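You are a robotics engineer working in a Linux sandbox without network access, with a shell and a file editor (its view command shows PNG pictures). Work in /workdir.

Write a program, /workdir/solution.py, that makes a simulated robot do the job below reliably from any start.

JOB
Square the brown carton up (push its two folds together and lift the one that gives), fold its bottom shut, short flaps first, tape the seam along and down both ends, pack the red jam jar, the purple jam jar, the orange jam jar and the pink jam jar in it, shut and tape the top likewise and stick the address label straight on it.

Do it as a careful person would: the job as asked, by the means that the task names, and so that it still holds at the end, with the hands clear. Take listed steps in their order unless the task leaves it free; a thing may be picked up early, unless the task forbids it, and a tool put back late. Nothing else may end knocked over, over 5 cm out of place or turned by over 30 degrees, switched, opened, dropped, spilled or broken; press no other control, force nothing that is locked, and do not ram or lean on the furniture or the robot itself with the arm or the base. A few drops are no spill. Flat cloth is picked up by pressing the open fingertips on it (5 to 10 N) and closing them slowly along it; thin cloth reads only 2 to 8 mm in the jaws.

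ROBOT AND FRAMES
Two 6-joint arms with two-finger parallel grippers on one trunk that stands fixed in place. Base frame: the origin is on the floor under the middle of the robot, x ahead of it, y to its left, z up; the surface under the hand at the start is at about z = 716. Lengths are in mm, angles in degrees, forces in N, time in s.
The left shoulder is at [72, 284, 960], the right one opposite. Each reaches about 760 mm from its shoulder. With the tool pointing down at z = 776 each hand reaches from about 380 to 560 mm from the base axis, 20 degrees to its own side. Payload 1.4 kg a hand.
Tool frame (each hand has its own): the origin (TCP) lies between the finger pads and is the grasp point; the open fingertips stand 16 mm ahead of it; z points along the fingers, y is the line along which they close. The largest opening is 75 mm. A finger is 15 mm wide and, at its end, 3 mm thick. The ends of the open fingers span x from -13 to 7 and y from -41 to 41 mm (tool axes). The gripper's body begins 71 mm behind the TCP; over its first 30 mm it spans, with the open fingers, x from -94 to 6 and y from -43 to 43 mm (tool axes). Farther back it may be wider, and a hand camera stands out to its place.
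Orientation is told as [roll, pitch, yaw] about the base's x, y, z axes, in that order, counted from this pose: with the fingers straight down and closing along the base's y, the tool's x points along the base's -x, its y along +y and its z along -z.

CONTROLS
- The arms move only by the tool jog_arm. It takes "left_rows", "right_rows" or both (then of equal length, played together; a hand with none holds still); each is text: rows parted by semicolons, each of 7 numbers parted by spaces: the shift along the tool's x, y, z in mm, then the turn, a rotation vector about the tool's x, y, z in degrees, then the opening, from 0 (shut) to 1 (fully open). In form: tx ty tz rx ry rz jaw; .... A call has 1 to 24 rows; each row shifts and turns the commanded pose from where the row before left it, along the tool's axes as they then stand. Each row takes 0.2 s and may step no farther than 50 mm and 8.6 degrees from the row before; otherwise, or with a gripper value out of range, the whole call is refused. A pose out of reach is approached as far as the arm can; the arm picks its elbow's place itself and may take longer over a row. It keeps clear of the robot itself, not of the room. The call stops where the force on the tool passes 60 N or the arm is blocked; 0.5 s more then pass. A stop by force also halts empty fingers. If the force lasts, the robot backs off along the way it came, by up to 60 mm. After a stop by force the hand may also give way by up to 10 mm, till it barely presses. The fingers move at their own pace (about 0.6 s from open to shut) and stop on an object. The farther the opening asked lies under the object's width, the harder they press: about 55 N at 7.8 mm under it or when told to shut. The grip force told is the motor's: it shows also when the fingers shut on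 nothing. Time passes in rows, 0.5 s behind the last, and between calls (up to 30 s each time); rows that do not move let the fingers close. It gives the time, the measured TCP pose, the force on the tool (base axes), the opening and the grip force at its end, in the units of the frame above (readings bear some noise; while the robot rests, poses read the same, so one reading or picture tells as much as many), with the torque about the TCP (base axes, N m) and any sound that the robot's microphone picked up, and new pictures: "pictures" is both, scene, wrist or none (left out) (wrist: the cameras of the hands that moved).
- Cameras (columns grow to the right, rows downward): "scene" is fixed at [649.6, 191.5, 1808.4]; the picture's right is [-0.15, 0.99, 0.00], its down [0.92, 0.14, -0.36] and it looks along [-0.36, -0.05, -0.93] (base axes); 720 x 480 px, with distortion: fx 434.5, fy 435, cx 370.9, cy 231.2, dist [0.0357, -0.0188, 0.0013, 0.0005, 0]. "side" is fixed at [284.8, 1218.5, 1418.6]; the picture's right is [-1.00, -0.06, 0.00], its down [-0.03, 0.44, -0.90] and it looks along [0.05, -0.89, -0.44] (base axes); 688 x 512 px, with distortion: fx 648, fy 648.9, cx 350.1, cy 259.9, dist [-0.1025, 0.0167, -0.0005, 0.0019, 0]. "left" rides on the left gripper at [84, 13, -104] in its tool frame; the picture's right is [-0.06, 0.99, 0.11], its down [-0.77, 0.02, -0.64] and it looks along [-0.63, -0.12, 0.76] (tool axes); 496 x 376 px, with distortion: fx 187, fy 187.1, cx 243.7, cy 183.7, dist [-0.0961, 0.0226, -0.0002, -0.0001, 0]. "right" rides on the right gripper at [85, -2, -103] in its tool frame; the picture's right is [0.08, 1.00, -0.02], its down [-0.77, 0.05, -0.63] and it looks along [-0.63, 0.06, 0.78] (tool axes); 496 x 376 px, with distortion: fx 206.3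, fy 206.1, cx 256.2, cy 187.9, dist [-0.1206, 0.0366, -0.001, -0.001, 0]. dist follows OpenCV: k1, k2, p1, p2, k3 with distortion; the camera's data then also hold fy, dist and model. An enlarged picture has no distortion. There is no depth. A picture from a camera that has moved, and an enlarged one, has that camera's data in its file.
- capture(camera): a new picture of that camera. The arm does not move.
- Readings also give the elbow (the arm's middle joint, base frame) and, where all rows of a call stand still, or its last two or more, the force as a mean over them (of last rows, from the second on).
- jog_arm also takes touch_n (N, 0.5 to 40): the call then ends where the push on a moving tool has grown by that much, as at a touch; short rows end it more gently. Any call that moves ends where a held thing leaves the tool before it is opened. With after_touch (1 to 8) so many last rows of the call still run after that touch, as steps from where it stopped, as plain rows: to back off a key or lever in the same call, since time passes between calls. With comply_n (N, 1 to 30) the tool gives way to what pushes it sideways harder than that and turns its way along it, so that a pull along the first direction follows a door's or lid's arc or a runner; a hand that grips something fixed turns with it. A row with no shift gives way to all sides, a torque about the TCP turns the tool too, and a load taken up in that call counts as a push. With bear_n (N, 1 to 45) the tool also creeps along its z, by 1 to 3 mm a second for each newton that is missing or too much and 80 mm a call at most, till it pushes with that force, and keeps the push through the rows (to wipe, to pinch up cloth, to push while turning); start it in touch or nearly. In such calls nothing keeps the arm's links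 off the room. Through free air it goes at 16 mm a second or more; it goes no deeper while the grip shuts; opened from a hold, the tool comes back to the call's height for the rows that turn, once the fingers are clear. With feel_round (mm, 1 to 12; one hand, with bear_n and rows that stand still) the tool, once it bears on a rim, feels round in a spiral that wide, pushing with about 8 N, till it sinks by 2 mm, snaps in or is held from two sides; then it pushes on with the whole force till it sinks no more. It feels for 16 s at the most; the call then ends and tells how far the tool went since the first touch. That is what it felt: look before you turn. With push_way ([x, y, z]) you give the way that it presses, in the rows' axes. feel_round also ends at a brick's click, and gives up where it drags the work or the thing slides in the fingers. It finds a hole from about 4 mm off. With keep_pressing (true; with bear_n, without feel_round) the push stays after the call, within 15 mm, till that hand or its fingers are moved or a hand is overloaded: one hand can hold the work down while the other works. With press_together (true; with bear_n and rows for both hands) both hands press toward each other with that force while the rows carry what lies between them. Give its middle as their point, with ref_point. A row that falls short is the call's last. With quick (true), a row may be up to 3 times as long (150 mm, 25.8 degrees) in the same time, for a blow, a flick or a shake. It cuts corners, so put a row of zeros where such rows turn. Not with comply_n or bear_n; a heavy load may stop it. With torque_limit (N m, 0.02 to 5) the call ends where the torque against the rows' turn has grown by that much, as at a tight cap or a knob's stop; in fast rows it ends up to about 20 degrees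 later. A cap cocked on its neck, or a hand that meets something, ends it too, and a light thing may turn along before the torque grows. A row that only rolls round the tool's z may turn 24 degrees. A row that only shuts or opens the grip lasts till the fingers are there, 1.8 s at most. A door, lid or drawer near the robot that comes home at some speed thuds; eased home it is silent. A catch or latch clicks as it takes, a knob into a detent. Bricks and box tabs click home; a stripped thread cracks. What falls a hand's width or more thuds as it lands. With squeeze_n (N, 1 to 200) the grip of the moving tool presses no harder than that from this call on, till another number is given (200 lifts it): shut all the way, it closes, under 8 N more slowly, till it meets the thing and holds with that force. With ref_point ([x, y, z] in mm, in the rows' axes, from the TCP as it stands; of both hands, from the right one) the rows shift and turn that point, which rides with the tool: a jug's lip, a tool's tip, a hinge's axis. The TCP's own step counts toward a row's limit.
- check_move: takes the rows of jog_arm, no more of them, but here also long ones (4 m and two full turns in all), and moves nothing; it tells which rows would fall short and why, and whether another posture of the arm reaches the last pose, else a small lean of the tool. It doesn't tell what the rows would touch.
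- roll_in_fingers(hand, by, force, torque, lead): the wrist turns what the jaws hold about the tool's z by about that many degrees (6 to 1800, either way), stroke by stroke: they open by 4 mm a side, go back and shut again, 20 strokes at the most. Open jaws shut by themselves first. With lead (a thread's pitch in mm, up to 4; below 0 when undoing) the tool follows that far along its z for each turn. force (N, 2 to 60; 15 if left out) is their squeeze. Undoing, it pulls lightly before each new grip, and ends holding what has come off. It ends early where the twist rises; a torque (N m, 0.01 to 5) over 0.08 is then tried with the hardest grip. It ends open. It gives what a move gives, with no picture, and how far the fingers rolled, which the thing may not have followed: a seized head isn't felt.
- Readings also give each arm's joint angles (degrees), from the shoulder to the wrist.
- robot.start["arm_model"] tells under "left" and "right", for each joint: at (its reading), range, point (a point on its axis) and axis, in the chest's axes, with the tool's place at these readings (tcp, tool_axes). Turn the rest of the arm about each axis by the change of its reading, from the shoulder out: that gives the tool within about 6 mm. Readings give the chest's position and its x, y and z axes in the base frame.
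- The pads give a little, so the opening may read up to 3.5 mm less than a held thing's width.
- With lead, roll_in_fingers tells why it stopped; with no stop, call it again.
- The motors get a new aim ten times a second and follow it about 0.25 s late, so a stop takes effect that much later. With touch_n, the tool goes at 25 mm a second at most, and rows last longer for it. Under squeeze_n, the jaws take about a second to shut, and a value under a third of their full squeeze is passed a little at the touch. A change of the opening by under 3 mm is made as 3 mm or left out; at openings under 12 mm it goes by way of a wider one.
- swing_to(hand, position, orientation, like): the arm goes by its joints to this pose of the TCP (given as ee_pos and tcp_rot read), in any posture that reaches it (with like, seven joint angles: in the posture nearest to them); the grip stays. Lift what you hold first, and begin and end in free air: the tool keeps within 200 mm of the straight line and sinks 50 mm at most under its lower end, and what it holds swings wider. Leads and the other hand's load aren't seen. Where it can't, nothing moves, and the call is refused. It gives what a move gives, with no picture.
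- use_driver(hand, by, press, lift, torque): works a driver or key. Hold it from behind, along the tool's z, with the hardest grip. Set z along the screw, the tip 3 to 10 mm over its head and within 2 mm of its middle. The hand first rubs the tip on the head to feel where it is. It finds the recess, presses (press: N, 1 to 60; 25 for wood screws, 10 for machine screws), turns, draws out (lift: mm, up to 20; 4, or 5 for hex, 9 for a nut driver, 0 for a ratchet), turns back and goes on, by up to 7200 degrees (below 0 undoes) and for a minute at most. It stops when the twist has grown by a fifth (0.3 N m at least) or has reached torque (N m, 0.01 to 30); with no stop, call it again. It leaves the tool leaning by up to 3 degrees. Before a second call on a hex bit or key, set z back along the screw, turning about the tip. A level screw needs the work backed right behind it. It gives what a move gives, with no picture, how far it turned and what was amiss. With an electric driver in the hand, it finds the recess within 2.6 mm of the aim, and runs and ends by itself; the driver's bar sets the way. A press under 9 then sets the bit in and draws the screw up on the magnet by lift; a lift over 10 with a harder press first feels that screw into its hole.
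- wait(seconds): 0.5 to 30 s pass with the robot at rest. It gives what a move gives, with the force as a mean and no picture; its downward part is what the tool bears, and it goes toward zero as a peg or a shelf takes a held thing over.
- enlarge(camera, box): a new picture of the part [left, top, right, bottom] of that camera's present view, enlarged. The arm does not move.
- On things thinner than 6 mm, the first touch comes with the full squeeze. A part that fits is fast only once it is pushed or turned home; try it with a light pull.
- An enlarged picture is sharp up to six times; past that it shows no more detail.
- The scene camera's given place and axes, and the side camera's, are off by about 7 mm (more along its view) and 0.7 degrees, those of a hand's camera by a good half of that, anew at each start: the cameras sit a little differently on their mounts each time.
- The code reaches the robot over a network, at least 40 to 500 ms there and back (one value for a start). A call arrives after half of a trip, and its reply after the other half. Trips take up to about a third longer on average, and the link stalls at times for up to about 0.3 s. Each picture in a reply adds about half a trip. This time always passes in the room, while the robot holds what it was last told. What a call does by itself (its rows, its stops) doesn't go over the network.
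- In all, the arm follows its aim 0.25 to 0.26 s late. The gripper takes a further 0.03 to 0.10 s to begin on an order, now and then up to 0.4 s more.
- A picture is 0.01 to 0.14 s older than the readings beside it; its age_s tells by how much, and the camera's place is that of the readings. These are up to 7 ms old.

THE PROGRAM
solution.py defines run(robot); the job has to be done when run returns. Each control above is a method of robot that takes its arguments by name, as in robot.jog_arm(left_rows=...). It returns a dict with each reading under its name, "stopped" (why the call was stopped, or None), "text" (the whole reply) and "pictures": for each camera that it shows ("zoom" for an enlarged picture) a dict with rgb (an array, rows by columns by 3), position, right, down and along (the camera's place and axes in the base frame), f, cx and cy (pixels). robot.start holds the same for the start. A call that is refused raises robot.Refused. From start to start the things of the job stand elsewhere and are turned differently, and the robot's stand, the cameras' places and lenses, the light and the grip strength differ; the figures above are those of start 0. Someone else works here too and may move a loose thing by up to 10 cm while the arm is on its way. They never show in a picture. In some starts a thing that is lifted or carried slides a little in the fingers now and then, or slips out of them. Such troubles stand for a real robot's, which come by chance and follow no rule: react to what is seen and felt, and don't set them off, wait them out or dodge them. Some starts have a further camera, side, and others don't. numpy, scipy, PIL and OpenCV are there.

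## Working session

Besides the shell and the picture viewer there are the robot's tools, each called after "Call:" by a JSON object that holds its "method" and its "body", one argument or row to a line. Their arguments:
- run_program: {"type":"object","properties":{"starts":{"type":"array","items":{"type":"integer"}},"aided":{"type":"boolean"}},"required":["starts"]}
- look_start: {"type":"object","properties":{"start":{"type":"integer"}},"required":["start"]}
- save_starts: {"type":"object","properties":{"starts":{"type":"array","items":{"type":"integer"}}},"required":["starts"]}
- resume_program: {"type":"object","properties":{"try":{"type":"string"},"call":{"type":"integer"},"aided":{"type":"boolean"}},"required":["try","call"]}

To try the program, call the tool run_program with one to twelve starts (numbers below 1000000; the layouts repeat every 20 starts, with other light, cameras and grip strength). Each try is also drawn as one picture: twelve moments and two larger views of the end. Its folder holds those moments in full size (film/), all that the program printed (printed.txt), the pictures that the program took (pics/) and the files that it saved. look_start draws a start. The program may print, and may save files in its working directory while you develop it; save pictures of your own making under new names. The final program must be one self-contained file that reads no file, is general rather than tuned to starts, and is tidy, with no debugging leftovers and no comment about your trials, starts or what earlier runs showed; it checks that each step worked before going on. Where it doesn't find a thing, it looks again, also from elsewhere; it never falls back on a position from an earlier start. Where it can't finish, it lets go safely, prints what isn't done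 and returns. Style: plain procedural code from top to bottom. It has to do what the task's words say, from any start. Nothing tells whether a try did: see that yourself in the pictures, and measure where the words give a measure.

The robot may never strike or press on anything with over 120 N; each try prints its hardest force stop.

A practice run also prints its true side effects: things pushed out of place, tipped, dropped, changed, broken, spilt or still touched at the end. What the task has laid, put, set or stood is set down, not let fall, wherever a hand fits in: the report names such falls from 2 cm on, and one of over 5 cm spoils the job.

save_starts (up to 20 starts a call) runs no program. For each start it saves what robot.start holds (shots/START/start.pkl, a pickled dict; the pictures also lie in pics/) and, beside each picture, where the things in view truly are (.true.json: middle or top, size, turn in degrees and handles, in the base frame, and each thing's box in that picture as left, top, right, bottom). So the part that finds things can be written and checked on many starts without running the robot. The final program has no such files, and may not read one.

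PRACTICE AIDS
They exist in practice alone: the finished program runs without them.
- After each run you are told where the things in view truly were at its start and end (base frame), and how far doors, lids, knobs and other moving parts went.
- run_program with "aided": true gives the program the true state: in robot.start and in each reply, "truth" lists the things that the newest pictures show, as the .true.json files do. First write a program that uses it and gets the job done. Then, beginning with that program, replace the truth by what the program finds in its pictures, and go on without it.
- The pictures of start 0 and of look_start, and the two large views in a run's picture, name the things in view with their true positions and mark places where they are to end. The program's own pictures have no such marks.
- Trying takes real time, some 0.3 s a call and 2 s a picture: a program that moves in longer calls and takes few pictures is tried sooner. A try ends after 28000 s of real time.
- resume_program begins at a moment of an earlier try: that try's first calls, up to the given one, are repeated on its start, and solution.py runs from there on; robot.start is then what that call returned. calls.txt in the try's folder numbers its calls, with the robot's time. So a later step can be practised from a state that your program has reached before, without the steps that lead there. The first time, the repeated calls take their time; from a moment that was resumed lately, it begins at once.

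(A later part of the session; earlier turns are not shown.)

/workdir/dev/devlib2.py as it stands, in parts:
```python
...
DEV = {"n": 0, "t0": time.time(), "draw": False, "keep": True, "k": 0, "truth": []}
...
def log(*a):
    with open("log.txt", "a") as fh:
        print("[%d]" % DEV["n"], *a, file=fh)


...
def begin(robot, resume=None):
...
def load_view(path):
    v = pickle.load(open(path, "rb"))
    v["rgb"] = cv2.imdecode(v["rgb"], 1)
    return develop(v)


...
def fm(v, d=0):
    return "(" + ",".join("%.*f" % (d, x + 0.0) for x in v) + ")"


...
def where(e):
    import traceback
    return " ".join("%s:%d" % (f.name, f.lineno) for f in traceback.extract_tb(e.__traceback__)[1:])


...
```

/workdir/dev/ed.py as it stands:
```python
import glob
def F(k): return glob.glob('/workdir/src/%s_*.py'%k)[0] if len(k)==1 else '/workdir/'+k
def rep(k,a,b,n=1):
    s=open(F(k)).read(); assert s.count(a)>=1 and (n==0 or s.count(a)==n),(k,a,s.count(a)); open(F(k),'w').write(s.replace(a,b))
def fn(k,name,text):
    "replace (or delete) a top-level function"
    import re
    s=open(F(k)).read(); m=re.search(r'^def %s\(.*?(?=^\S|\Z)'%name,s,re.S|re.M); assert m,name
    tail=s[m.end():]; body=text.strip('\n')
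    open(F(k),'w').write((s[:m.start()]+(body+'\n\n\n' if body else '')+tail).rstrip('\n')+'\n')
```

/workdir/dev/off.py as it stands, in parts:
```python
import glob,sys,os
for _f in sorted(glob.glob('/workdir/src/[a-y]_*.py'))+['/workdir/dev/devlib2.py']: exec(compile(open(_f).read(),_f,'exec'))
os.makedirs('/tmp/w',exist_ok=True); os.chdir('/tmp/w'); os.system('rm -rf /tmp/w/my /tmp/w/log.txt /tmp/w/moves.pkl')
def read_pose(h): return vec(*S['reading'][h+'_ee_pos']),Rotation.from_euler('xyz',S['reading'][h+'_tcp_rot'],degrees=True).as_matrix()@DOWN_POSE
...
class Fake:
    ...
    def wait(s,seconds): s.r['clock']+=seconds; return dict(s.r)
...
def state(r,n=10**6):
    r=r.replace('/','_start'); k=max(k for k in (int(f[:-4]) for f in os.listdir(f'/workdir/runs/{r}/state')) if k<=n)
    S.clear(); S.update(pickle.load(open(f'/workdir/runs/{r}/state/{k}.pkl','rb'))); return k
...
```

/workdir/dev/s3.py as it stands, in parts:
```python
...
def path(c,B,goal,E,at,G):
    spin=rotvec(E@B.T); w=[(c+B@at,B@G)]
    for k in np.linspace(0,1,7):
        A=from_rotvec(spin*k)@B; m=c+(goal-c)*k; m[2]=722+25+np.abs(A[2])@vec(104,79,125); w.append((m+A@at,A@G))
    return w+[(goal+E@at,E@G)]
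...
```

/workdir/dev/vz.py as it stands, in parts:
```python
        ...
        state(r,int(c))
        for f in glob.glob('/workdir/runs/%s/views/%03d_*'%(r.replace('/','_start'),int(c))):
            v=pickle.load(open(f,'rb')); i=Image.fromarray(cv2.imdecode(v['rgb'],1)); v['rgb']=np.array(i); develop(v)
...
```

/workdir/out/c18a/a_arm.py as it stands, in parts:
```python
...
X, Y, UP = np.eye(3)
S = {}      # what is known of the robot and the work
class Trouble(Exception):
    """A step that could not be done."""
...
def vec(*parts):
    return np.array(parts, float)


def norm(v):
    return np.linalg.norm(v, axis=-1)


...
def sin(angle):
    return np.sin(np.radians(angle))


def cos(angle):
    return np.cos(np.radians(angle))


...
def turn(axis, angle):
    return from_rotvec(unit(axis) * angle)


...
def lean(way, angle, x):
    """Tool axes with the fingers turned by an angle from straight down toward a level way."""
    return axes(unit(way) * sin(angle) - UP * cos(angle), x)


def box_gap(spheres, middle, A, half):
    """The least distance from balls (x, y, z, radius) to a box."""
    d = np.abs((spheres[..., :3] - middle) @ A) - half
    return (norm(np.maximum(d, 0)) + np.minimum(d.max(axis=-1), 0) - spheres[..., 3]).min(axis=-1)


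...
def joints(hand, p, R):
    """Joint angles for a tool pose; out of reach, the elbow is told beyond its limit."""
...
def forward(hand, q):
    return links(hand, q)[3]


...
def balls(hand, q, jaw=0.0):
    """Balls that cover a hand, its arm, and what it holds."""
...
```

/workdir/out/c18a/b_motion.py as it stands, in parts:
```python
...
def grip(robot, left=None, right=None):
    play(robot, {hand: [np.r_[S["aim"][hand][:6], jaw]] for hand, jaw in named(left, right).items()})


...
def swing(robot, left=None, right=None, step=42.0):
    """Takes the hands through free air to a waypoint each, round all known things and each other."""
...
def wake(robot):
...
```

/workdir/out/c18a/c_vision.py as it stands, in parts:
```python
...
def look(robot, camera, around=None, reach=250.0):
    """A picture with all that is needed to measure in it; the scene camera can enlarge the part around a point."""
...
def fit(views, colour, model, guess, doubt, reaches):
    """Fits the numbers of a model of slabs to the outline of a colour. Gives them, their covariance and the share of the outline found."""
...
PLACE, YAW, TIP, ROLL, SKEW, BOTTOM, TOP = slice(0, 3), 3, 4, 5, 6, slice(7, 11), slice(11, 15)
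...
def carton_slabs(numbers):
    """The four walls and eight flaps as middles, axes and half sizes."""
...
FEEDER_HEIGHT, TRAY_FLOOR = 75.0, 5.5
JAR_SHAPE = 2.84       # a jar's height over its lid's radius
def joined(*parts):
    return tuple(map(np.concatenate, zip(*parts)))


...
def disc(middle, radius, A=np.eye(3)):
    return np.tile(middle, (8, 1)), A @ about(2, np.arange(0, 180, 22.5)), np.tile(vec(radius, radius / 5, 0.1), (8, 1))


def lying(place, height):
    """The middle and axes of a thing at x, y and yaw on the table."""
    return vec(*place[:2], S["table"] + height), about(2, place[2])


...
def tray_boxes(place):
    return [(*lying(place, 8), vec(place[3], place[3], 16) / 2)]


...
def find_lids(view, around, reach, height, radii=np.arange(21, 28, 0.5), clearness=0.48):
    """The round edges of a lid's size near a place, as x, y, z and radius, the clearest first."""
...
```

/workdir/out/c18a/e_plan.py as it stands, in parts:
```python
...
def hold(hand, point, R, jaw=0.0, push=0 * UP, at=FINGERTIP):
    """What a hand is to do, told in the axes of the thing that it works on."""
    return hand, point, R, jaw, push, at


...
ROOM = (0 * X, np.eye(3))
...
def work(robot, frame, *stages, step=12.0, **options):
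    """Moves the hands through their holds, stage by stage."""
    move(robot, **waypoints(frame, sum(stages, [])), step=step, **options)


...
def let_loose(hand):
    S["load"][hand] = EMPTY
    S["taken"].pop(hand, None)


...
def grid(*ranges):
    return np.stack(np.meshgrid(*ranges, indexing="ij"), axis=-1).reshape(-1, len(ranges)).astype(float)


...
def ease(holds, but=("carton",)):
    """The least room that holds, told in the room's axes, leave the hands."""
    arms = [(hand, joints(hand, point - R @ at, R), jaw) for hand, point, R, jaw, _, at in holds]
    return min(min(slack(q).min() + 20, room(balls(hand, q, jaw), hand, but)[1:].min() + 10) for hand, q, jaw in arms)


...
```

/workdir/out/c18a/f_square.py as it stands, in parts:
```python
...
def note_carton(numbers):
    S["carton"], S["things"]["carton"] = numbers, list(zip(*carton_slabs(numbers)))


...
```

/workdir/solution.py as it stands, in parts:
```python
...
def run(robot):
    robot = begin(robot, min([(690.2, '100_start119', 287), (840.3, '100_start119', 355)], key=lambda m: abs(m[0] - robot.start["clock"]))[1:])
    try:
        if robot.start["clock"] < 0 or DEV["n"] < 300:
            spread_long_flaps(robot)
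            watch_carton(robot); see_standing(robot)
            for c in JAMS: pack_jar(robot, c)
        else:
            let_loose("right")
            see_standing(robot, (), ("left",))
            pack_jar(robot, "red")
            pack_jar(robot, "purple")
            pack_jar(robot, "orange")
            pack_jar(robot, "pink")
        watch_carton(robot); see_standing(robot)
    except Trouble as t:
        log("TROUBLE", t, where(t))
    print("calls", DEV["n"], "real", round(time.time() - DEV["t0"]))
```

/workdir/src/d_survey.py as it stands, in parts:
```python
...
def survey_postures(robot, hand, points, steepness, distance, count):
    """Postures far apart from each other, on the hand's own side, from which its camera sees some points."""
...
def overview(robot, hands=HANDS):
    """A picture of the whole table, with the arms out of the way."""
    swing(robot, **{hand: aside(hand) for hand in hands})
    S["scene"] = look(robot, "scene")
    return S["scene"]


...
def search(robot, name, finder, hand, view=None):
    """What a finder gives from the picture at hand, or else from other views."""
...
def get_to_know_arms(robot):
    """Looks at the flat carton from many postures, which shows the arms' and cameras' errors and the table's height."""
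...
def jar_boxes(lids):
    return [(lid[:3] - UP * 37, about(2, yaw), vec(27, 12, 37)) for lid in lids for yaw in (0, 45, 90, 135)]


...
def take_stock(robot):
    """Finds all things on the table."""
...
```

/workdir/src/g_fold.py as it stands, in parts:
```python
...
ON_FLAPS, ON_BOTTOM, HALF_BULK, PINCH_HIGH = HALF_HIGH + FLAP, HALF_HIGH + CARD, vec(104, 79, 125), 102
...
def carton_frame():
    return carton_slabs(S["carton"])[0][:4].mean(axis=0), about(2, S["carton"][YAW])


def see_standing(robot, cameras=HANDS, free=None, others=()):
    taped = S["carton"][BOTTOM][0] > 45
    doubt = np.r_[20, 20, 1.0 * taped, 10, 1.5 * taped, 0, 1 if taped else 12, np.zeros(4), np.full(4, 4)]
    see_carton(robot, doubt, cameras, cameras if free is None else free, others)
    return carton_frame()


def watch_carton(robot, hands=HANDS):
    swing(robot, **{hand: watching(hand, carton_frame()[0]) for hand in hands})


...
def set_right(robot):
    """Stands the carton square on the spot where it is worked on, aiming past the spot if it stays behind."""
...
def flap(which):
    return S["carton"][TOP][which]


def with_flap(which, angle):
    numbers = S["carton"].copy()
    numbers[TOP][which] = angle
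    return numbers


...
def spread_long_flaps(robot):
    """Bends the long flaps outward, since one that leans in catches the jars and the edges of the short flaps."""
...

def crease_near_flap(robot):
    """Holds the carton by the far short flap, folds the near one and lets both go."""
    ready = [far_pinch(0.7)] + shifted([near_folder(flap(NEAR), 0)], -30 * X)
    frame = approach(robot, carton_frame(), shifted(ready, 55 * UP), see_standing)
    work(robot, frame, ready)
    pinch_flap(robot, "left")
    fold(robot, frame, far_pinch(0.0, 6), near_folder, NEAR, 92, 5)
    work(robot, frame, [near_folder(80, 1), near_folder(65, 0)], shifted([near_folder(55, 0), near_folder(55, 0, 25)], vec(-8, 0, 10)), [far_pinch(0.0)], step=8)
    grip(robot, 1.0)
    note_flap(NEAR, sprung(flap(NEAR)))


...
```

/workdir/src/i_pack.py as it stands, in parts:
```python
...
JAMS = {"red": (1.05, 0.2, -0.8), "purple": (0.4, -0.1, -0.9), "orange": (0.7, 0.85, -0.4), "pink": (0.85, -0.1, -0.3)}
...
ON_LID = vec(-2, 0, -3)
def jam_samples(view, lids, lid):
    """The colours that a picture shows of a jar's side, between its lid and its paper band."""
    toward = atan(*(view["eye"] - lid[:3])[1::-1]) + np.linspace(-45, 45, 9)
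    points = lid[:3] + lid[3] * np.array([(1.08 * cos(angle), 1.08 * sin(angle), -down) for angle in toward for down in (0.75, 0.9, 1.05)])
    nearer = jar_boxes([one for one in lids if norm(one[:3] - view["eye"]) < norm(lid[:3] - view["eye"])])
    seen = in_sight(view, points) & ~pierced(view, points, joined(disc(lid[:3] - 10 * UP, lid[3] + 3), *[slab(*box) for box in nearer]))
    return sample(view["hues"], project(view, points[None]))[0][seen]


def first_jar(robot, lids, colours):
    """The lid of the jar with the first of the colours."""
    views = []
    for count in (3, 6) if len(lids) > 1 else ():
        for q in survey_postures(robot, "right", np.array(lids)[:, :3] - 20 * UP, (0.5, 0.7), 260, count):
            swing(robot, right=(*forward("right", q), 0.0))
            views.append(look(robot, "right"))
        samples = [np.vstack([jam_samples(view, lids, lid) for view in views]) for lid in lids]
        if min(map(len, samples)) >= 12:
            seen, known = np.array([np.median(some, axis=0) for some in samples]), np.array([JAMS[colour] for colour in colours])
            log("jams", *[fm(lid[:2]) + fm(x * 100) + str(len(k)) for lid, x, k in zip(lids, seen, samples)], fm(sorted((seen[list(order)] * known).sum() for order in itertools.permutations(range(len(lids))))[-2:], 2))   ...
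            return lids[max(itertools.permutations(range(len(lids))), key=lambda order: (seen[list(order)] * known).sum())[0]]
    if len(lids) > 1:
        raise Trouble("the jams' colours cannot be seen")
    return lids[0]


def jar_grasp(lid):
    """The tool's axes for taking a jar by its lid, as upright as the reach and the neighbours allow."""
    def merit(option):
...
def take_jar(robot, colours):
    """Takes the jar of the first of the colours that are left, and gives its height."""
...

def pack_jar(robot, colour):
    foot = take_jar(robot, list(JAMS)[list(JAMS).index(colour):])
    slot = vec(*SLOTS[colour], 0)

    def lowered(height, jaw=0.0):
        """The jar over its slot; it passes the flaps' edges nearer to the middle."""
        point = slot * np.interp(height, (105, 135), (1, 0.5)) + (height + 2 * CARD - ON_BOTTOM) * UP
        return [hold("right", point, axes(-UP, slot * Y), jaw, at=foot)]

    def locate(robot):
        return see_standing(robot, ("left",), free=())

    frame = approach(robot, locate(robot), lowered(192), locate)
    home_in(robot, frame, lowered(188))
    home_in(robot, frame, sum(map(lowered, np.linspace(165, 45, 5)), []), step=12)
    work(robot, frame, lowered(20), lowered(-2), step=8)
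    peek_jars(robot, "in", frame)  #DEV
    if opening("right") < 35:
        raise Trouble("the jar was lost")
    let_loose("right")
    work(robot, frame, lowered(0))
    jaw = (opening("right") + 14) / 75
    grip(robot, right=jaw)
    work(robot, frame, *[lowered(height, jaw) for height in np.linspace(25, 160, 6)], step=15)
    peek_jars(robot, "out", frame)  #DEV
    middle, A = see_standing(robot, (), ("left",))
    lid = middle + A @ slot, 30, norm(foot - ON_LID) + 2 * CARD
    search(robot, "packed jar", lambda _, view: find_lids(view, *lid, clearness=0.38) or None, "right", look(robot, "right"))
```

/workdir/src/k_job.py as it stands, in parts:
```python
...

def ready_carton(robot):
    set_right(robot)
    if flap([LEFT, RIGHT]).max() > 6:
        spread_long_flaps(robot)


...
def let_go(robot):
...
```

```bash
cd /workdir && cat > /tmp/e1.py <<'E'
import sys; sys.path.insert(0,'/workdir/dev')
from off import *
import re, multiprocessing as mp
cv2.setNumThreads(1)
def job(a):
    d,n=a
    try:
        state(d.replace('_start','/'),n+1)
        DEV['draw']=False
        views=[load_view(glob.glob('/workdir/runs/%s/views/%03d_*'%(d,k))[0]) for k in (n-2,n-1,n)]
    except Exception as e: return d,n,None
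    doubt=np.r_[20,20,1,10,1.5,0,1,np.zeros(4),np.full(4,4)]
    out=[]
    for a in grid((0,18,36),(0,18,36)):
        num,_,sh=fit(views,brown,carton_slabs,with_flap([LEFT,RIGHT],a),doubt,(24,14,8,5,4))
        out.append((sh,num[TOP][0],num[TOP][2]))
    return d,n,np.array(out)
J=[]
for d in sorted(glob.glob('/workdir/runs/09[2389]_start*')+glob.glob('/workdir/runs/100_start*')):
    m=re.search(r'\[(\d+)\] ===== 7 ',open(d+'/log.txt').read())
    if m: J.append((d.split('/')[-1],int(m[1])))
J+=[('100_start119',271),('100_start119',263)]
with mp.Pool(4) as p: R=p.map(job,J)
mg=[]
for d,n,o in R:
    if o is None: print(d,'none'); continue
    lean_=o[:,1:].max(axis=1)>7
    up=o[~lean_,0].max() if (~lean_).any() else 0; b=o[lean_][o[lean_,0].argmax()] if lean_.any() else (0,0,0)
    mg.append(up-b[0])
    if up-b[0]<0.03: print(d,n,'%.2f'%up,fm(b,2))
print(len(mg),np.percentile(mg,[5,25,50,75]))
E
nproc; time python3 /tmp/e1.py
```

```text
2
092_start61 318 0.93 (0.91,-10.18,36.00)
092_start63 327 0.94 (0.93,18.00,4.23)
092_start70 316 0.88 (0.89,18.00,-4.19)
092_start73 314 0.95 (0.94,17.98,2.57)
092_start74 314 0.96 (0.96,18.00,-1.19)
092_start78 330 0.96 (0.95,17.97,1.54)
093_start100 347 0.89 (0.89,36.00,-5.91)
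093_start62 315 0.96 (0.96,18.00,1.30)
093_start64 302 0.93 (0.91,18.00,1.13)
093_start67 435 0.86 (0.86,18.00,0.32)
093_start69 360 0.96 (0.95,36.00,0.76)
093_start75 312 0.93 (0.94,36.00,0.98)
093_start81 312 0.95 (0.95,18.00,1.02)
099_start90 341 0.91 (0.90,17.95,1.17)
100_start119 287 0.80 (0.90,18.32,-0.65)
100_start120 327 0.90 (0.87,17.97,0.89)
100_start119 271 0.66 (0.80,18.75,-0.71)
100_start119 263 0.64 (0.78,19.73,0.06)
59 [-0.   0.   0.1  0.1]
real	0m40.674s
user	1m19.173s
sys	0m0.668s
```

```bash
cd /workdir && grep -n "^def joined" -A3 src/*.py; grep -n "^def disc" -A4 src/*.py; grep -n "^def slab" -A3 src/*.py; python3 - <<'E'
import sys; sys.path.insert(0,'dev')
from ed import *
rep('g','''def crease_near_flap(robot):''','''def open_wide(robot):
    """Spreads the open carton's long flaps if one of them leans in."""
    watch_carton(robot)
    see_standing(robot, others=[with_flap(which, angle) for which in (LEFT, RIGHT) for angle in (18, 36)])
    if flap([LEFT, RIGHT]).max() > 6:
        spread_long_flaps(robot)


def crease_near_flap(robot):''')
fn('k','ready_carton','''
def ready_carton(robot):
    set_right(robot)
    open_wide(robot)
''')
rep('i','''def pack_jar(robot, colour):
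''','''def pack_jar(robot, colour):
    if S["failures"]:
        open_wide(robot)
''')
rep('i','''joined(disc(lid[:3] - 10 * UP, lid[3] + 3), *[slab''','''joined(disc(lid[:3] - 10 * UP, lid[3] + 3), carton_slabs(S["carton"]), *[slab''')
fn('i','first_jar','''
def first_jar(robot, lids, colours):
    """The lid of the jar with the first of the colours. One jam that stays hidden is told from the others."""
    def mismatch(order):
        return sum(norm(np.median(samples[k], axis=0) - JAMS[colour]) ** 2 for k, colour in zip(order, colours) if len(samples[k]) >= 12)

    if len(lids) == 1:
        return lids[0]
    views = []
    for unseen, count in enumerate((3, 6)):
        for q in survey_postures(robot, "right", np.array(lids)[:, :3] - 20 * UP, (0.5, 0.7), 260, count):
            swing(robot, right=(*forward("right", q), 0.0))
            views.append(look(robot, "right"))
        samples = [np.vstack([jam_samples(view, lids, lid) for view in views]) for lid in lids]
        if sum(len(some) < 12 for some in samples) <= unseen:
            log("jams", *[fm(lid[:2]) + fm(np.median(k, axis=0) * 100) + str(len(k)) for lid, k in zip(lids, samples) if len(k)], fm(sorted(map(mismatch, itertools.permutations(range(len(lids)))))[:2], 2))  #DEV
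            return lids[min(itertools.permutations(range(len(lids))), key=mismatch)[0]]
    raise Trouble("the jams' colours cannot be seen")
''')
E
sed -n '/^GUN_HEIGHT/,/^def find_label/p' src/c_vision.py; grep -h " jams " runs/099*/log.txt runs/100*/log.txt | sed 's/.*(\(.*\),\(.*\))$/\1 \2/' | awk '{print $2-$1}' | sort -n | head -8 | tr '\n' ' '
```

```text
src/c_vision.py:281:def joined(*parts):
src/c_vision.py-282-    return tuple(map(np.concatenate, zip(*parts)))
src/c_vision.py-283-
src/c_vision.py-284-
src/c_vision.py:289:def disc(middle, radius, A=np.eye(3)):
src/c_vision.py-290-    return np.tile(middle, (8, 1)), A @ about(2, np.arange(0, 180, 22.5)), np.tile(vec(radius, radius / 5, 0.1), (8, 1))
src/c_vision.py-291-
src/c_vision.py-292-
src/c_vision.py-293-def lying(place, height):
src/c_vision.py:285:def slab(middle, A, half):
src/c_vision.py-286-    return middle[None], A[None], vec(*half)[None]
src/c_vision.py-287-
src/c_vision.py-288-
GUN_HEIGHT, HUB, HANDLE, ROLLER = 25.0, vec(37, 11, 0), vec(-91, -17, 0), vec(142, -48, 0)
GUN_BALLS = np.array([(x, -17, 0, 17) for x in range(-145, -20, 24)] + [(37 + 27 * cos(k), 11 + 27 * sin(k), 2, 30) for k in range(0, 360, 45)]
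                     + [(-25, -20, -8, 20), (70, -42, -8, 20), (105, -25, 0, 24), (128, -52, 0, 25), (138, -42, 0, 22)], float)
FEEDER_HEIGHT, TRAY_FLOOR = 75.0, 5.5
JAR_SHAPE = 2.84       # a jar's height over its lid's radius


def joined(*parts):
    return tuple(map(np.concatenate, zip(*parts)))


def slab(middle, A, half):
    return middle[None], A[None], vec(*half)[None]


def disc(middle, radius, A=np.eye(3)):
    return np.tile(middle, (8, 1)), A @ about(2, np.arange(0, 180, 22.5)), np.tile(vec(radius, radius / 5, 0.1), (8, 1))


def lying(place, height):
    """The middle and axes of a thing at x, y and yaw on the table."""
    return vec(*place[:2], S["table"] + height), about(2, place[2])


def gun_red(middle, A):
    return joined(slab(middle + A @ HANDLE, A, (66, 11.5, 10)), disc(middle + A @ (HUB + 25 * UP), 36.5, A))


def gun_boxes(place):
    middle, A = lying(place, GUN_HEIGHT)
    return [(middle + A @ at, A, half) for at, half in ((HANDLE, vec(68, 14, 16)), (HUB, vec(52, 52, 33)), (vec(115, -40, 0), vec(40, 32, 28)))]


def find_gun(robot, view):
    def shape(x, y):
        off = np.hypot(x - HUB[0], y - HUB[1])
        return 1.5 * (off < 36) - 0.5 * (off < 52) + 2 * oblong(x + 91, y + 17, 130, 24) - 0.5 * oblong(x + 91, y + 17, 150, 56)

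    score, place = best_match(from_above(view, red, 38), shape, np.arange(-180, 180, 5), 172)
    if score > 0.55:
        near = look(robot, "scene", lying(place, 30)[0], 190) if view["camera"] == "scene" else view
        place, cover, share = fit([near], red, lambda x: gun_red(*lying(x, GUN_HEIGHT)), place, vec(10, 10, 5), (10, 5, 3))
        log("gun", fm(place, 1), "%.2f %.2f %.2f" % (score, share, cover[2, 2]))  #DEV
        return place if share > 0.6 and cover[2, 2] < 1 else None


def find_label(robot, view, height=FEEDER_HEIGHT, around=None):
0.04 0.17 0.21 0.22 0.24 0.25 0.28 0.3 
```

```bash
cd /workdir && grep " jams " runs/09[389]*/log.txt runs/100*/log.txt | awk '{s=$NF; gsub(/[()]/,"",s); split(s,a,","); print a[2]-a[1], $0}' | sort -n | head -6 | sed 's/runs\///; s/\/log.txt//'; ls runs/100_start110
```

```text
0.04 099_start104:[298] jams (226,-345)(64,122,-84)39 (227,-412)(86,32,-82)49 (305,-340)(36,-11,-62)62 (295,-414)(95,42,-64)63 (5.08,5.12)
0.17 099_start111:[417] jams (365,-402)(78,1,-78)81 (299,-464)(31,5,-51)81 (398,-490)(96,-18,-49)81 (326,-524)(64,47,-59)53 (3.92,4.09)
0.2 098_start54:[329] jams (529,-444)(92,-2,-70)81 (461,-366)(45,-11,-91)81 (367,-404)(83,67,-68)81 (415,-466)(86,-16,-41)81 (4.61,4.81)
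0.2 098_start91:[362] jams (299,-462)(28,6,-7)66 (324,-523)(74,71,-30)40 (397,-489)(89,-18,-20)81 (2.05,2.25)
0.21 093_start64:[314] jams (226,-345)(76,132,-111)72 (306,-339)(33,-9,-128)66 (228,-412)(82,1,-76)25 (296,-414)(97,16,-103)66 (5.98,6.19)
0.21 099_start67:[285] jams (426,-516)(29,-12,-111)81 (328,-434)(73,-9,-75)72 (410,-411)(79,8,-104)81 (322,-512)(62,70,-72)48 (4.77,4.98)
calls.txt
film
film.png
fits.pkl
log.txt
moves.pkl
pics
printed.txt
solution.py
state
views
```

```bash
cd /workdir && sed -n '/^BASE\|^LOWEST\|^HIGHEST\|^BEAM/p' src/a_arm.py; sed -n '/^def balls(/,/^def [a-z]*(/p' src/a_arm.py | head -30; cat > /tmp/e2.py <<'E'
import sys; sys.path.insert(0,'/workdir/dev')
from off import *
state('092/74',432)
for side in (1,-1):
  for L in (45,50,55,60,65,70):
    p=vec(420,-250,S['table']+49); way=X if side<0 else Y
    R=lean(way,L,side*way); q=joints('right',p,R); b=balls('right',q,1.0)
    k=(b[:,2]-b[:,3]).argmin()
    print(side,L,fm(q),'%.0f'%(b[k,2]-b[k,3]-S['table']),k)
v=load_view('/workdir/runs/092_start74/views/433_scene.pkl')
print([ (t['name'],fm(t['centre']),t['tilt']) for t in v['truth'] if 'jar' in t['name']])
print([t for t in v['truth'] if 'jar' in t['name']][-1]); print(S['things'].keys())
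E
python3 /tmp/e2.py
```

```text
BASE = {"left": vec(60, 300, 960), "right": vec(60, -300, 960)}
LOWEST, HIGHEST = vec(-140, -88, 16, -88, 2, -118), vec(140, 118, 175, 88, 178, 118)
BEAM = (vec(30, 0, 862), vec(140, 410, 32))
def balls(hand, q, jaw=0.0):
    """Balls that cover a hand, its arm, and what it holds."""
    elbow, forearm, wrist, tool = links(hand, q)
    spread = vec(0, 37 * jaw, 0, 0)
    parts = [carried(*tool, np.vstack([HAND_BALLS[:4] + spread, HAND_BALLS[:4] - spread, HAND_BALLS[4:]])),
             carried(*wrist, WRIST_BALLS), carried(*forearm, FOREARM_BALLS)]
    parts += [carried(elbow + t * (BASE[hand] - elbow), np.eye(3), vec(0, 0, 0, 44)[None]) for t in (0.2, 0.4, 0.6, 0.8)]
    return np.concatenate(parts + [carried(*tool, S["load"][hand][0])], axis=-2)


def jacobian(hand, q, at):
1 45 (-15,57,96,43,47,69) 11 8
1 50 (-16,60,93,46,43,65) 3 8
1 55 (-17,64,90,50,39,62) -5 8
1 60 (-18,68,86,55,35,57) -13 8
1 65 (-18,72,81,61,31,52) -20 8
1 70 (-19,77,76,69,27,46) -27 8
-1 45 (9,28,144,-35,96,7) 36 0
-1 50 (9,30,148,-46,97,6) 32 18
-1 55 (10,33,151,-58,98,6) 19 18
-1 60 (10,38,154,-70,99,5) 6 18
-1 65 (11,43,156,-83,100,5) -6 18
-1 70 (11,50,156,-95,100,4) -19 18
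[('jam jar', '(460,29,755)', 1), ('jam jar', '(497,-32,757)', 1), ('jam jar', '(383,-15,755)', 1), ('jam jar', '(407,-405,745)', 90)]
{'name': 'jam jar', 'centre': [407.0, -405.0, 745.0], 'size': [49.0, 49.0, 65.0], 'yaw': -177.0, 'tilt': 90, 'foot_top_z': [719.0, 771.0]}
dict_keys(['feeder', 'tray', 'jars', 'placard', 'cloth', 'bench', 'carton', 'work', 'gun'])
```

```bash
cd /workdir && python3 - <<'E'
import sys; sys.path.insert(0,'dev')
from ed import *
fn('d','find_jars','''
def floor_under(point):
    return TRAY_FLOOR * (box_gap(vec(*point[:2], S["table"] + 8, 0)[None], *tray_boxes(S["tray"])[0]) < 0)


def find_jars(robot, view, count):
    """The lids of up to so many jars that stand about the tray or else beside the carton; their size tells their height."""
    def lowered(lid):
        scale = (view["eye"][2] - S["table"] - floor_under(lid) - JAR_SHAPE * np.mean(lids, axis=0)[3]) / (view["eye"][2] - lid[2])
        return vec(*view["eye"], 0) * (1 - scale) + lid * scale

    lids = []
    for around in (lying(S["tray"], 40)[0], carton_frame()[0]):
        if len(lids) < count:
            seen = find_lids(look(robot, "scene", around, 210) if view["camera"] == "scene" else view, around, 210, 72)
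            more = [lid for lid in seen if box_gap(lid[None], *carton_frame(), HALF_BULK) > -35 and all(norm(lid - known) > 40 for known in lids)]
            lids = (lids + more)[:count]
    return list(map(lowered, lids))
''')
fn('d','see_jars','''
def see_jars(robot, view, count):
    def all_of_them(robot, view):
        lids = find_jars(robot, view, count)
        return lids if len(lids) == count else None

    S["tray"] = search(robot, "tray", find_tray, "right", view)
    lids = search(robot, "set of jars", all_of_them, "right", view)
    S["things"].update(tray=tray_boxes(S["tray"]), jars=jar_boxes(lids))
    return lids
''')
E
cat > dev/tip.py <<'E'


def lay_a_jar(robot, count, k, rng):
    global first_jar
    first_jar = lambda robot, lids, colours: min(lids, key=lambda lid: norm(lid[:2] - [t for t in DEV["truth"] if t["name"] == "jam jar"][k]["centre"][:2]))
    foot = take_jar(robot, list(JAMS)[:count])
    _, p, R, *_ = S["taken"]["right"][0]
    base = p + R @ (foot - ON_LID) + 30 * UP
    def held(a, jaw=0.0, rise=0): return [hold("right", base + rise * UP, turn(vec(cos(a), sin(a), 0), 46) @ R, jaw, at=foot)]
    a = max(rng.uniform(0, 360, 8), key=lambda a: min(ease(held(a) + held(a, 0, 70), ("tray",)), 8))
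    work(robot, ROOM, held(a, 0, 70), held(a))
    let_loose("right")
    grip(robot, right=1.0)
    robot.wait(seconds=2)
    work(robot, ROOM, held(a, 1.0, 80))


def run(robot):
    robot = begin(robot)
    wake(robot)
    get_to_know_arms(robot)
    take_stock(robot)
    note_carton(S["carton"])
    rng = np.random.default_rng(int(abs(S["carton"][0]) * 100))
    for i, k in enumerate(rng.permutation(4)):
        try:
            lay_a_jar(robot, sum(t["tilt"] < 30 for t in DEV["truth"] if t["name"] == "jam jar"), k, rng)
        except (Trouble, robot.Refused) as t:
            log("TROUBLE", t, where(t)); let_go(robot)
        view = overview(robot)
        look(robot, "scene", lying(S["tray"], 40)[0], 210)
        log("LAID", *[fm(t["centre"]) + "%d/%d" % (t["tilt"], t["yaw"]) for t in DEV["truth"] if t["name"] == "jam jar"])
        grip(robot, right=0.0)
E
./mk dev/tip.py; grep -n "def tell_lid" -A8 dev/devlib2.py; cat dev/d2.py | head -20
```

```text
212:def tell_lid(view, value, lid):
213-    T = [(norm(vec(*t["centre"][:2]) - lid[:2]), k, t) for k, t in enumerate(t for t in view["truth"] if t["name"] == "jam jar")]
214-    e = min(T, key=lambda x: x[0]) if T else None
215-    log("lid " if view["camera"] == "scene" else "LID", "%.2f" % value, fm(lid, 1), *(("#%d" % e[1], "ERR", fm(vec(*lid[:3]) - (*e[2]["centre"][:2], e[2]["foot_top_z"][1]))) if e else ()))
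216-
217-
218-def peek_jars(robot, tag, frame=None):
219-    o = []
220-    if DEV.get("peek", True) and "truth" in robot.start:


def part2(robot):
    S["spot"], m = work_spot()
    log("spot", fm(S["spot"]), round(m))
    stand_up(robot)
    set_right(robot)


def part3(robot):
    S["things"]["zone"] = [(*lying(S["spot"] - (0, 0, 6), 100), vec(125, 100, 100))]
    S["park"], m = gun_park()
    S["things"].pop("zone")
    take_gun(robot, False)
    lay_gun(robot, False, S["park"])


def part4(robot):
    fold_short_flaps(robot)
    fold_long_flaps(robot)
```

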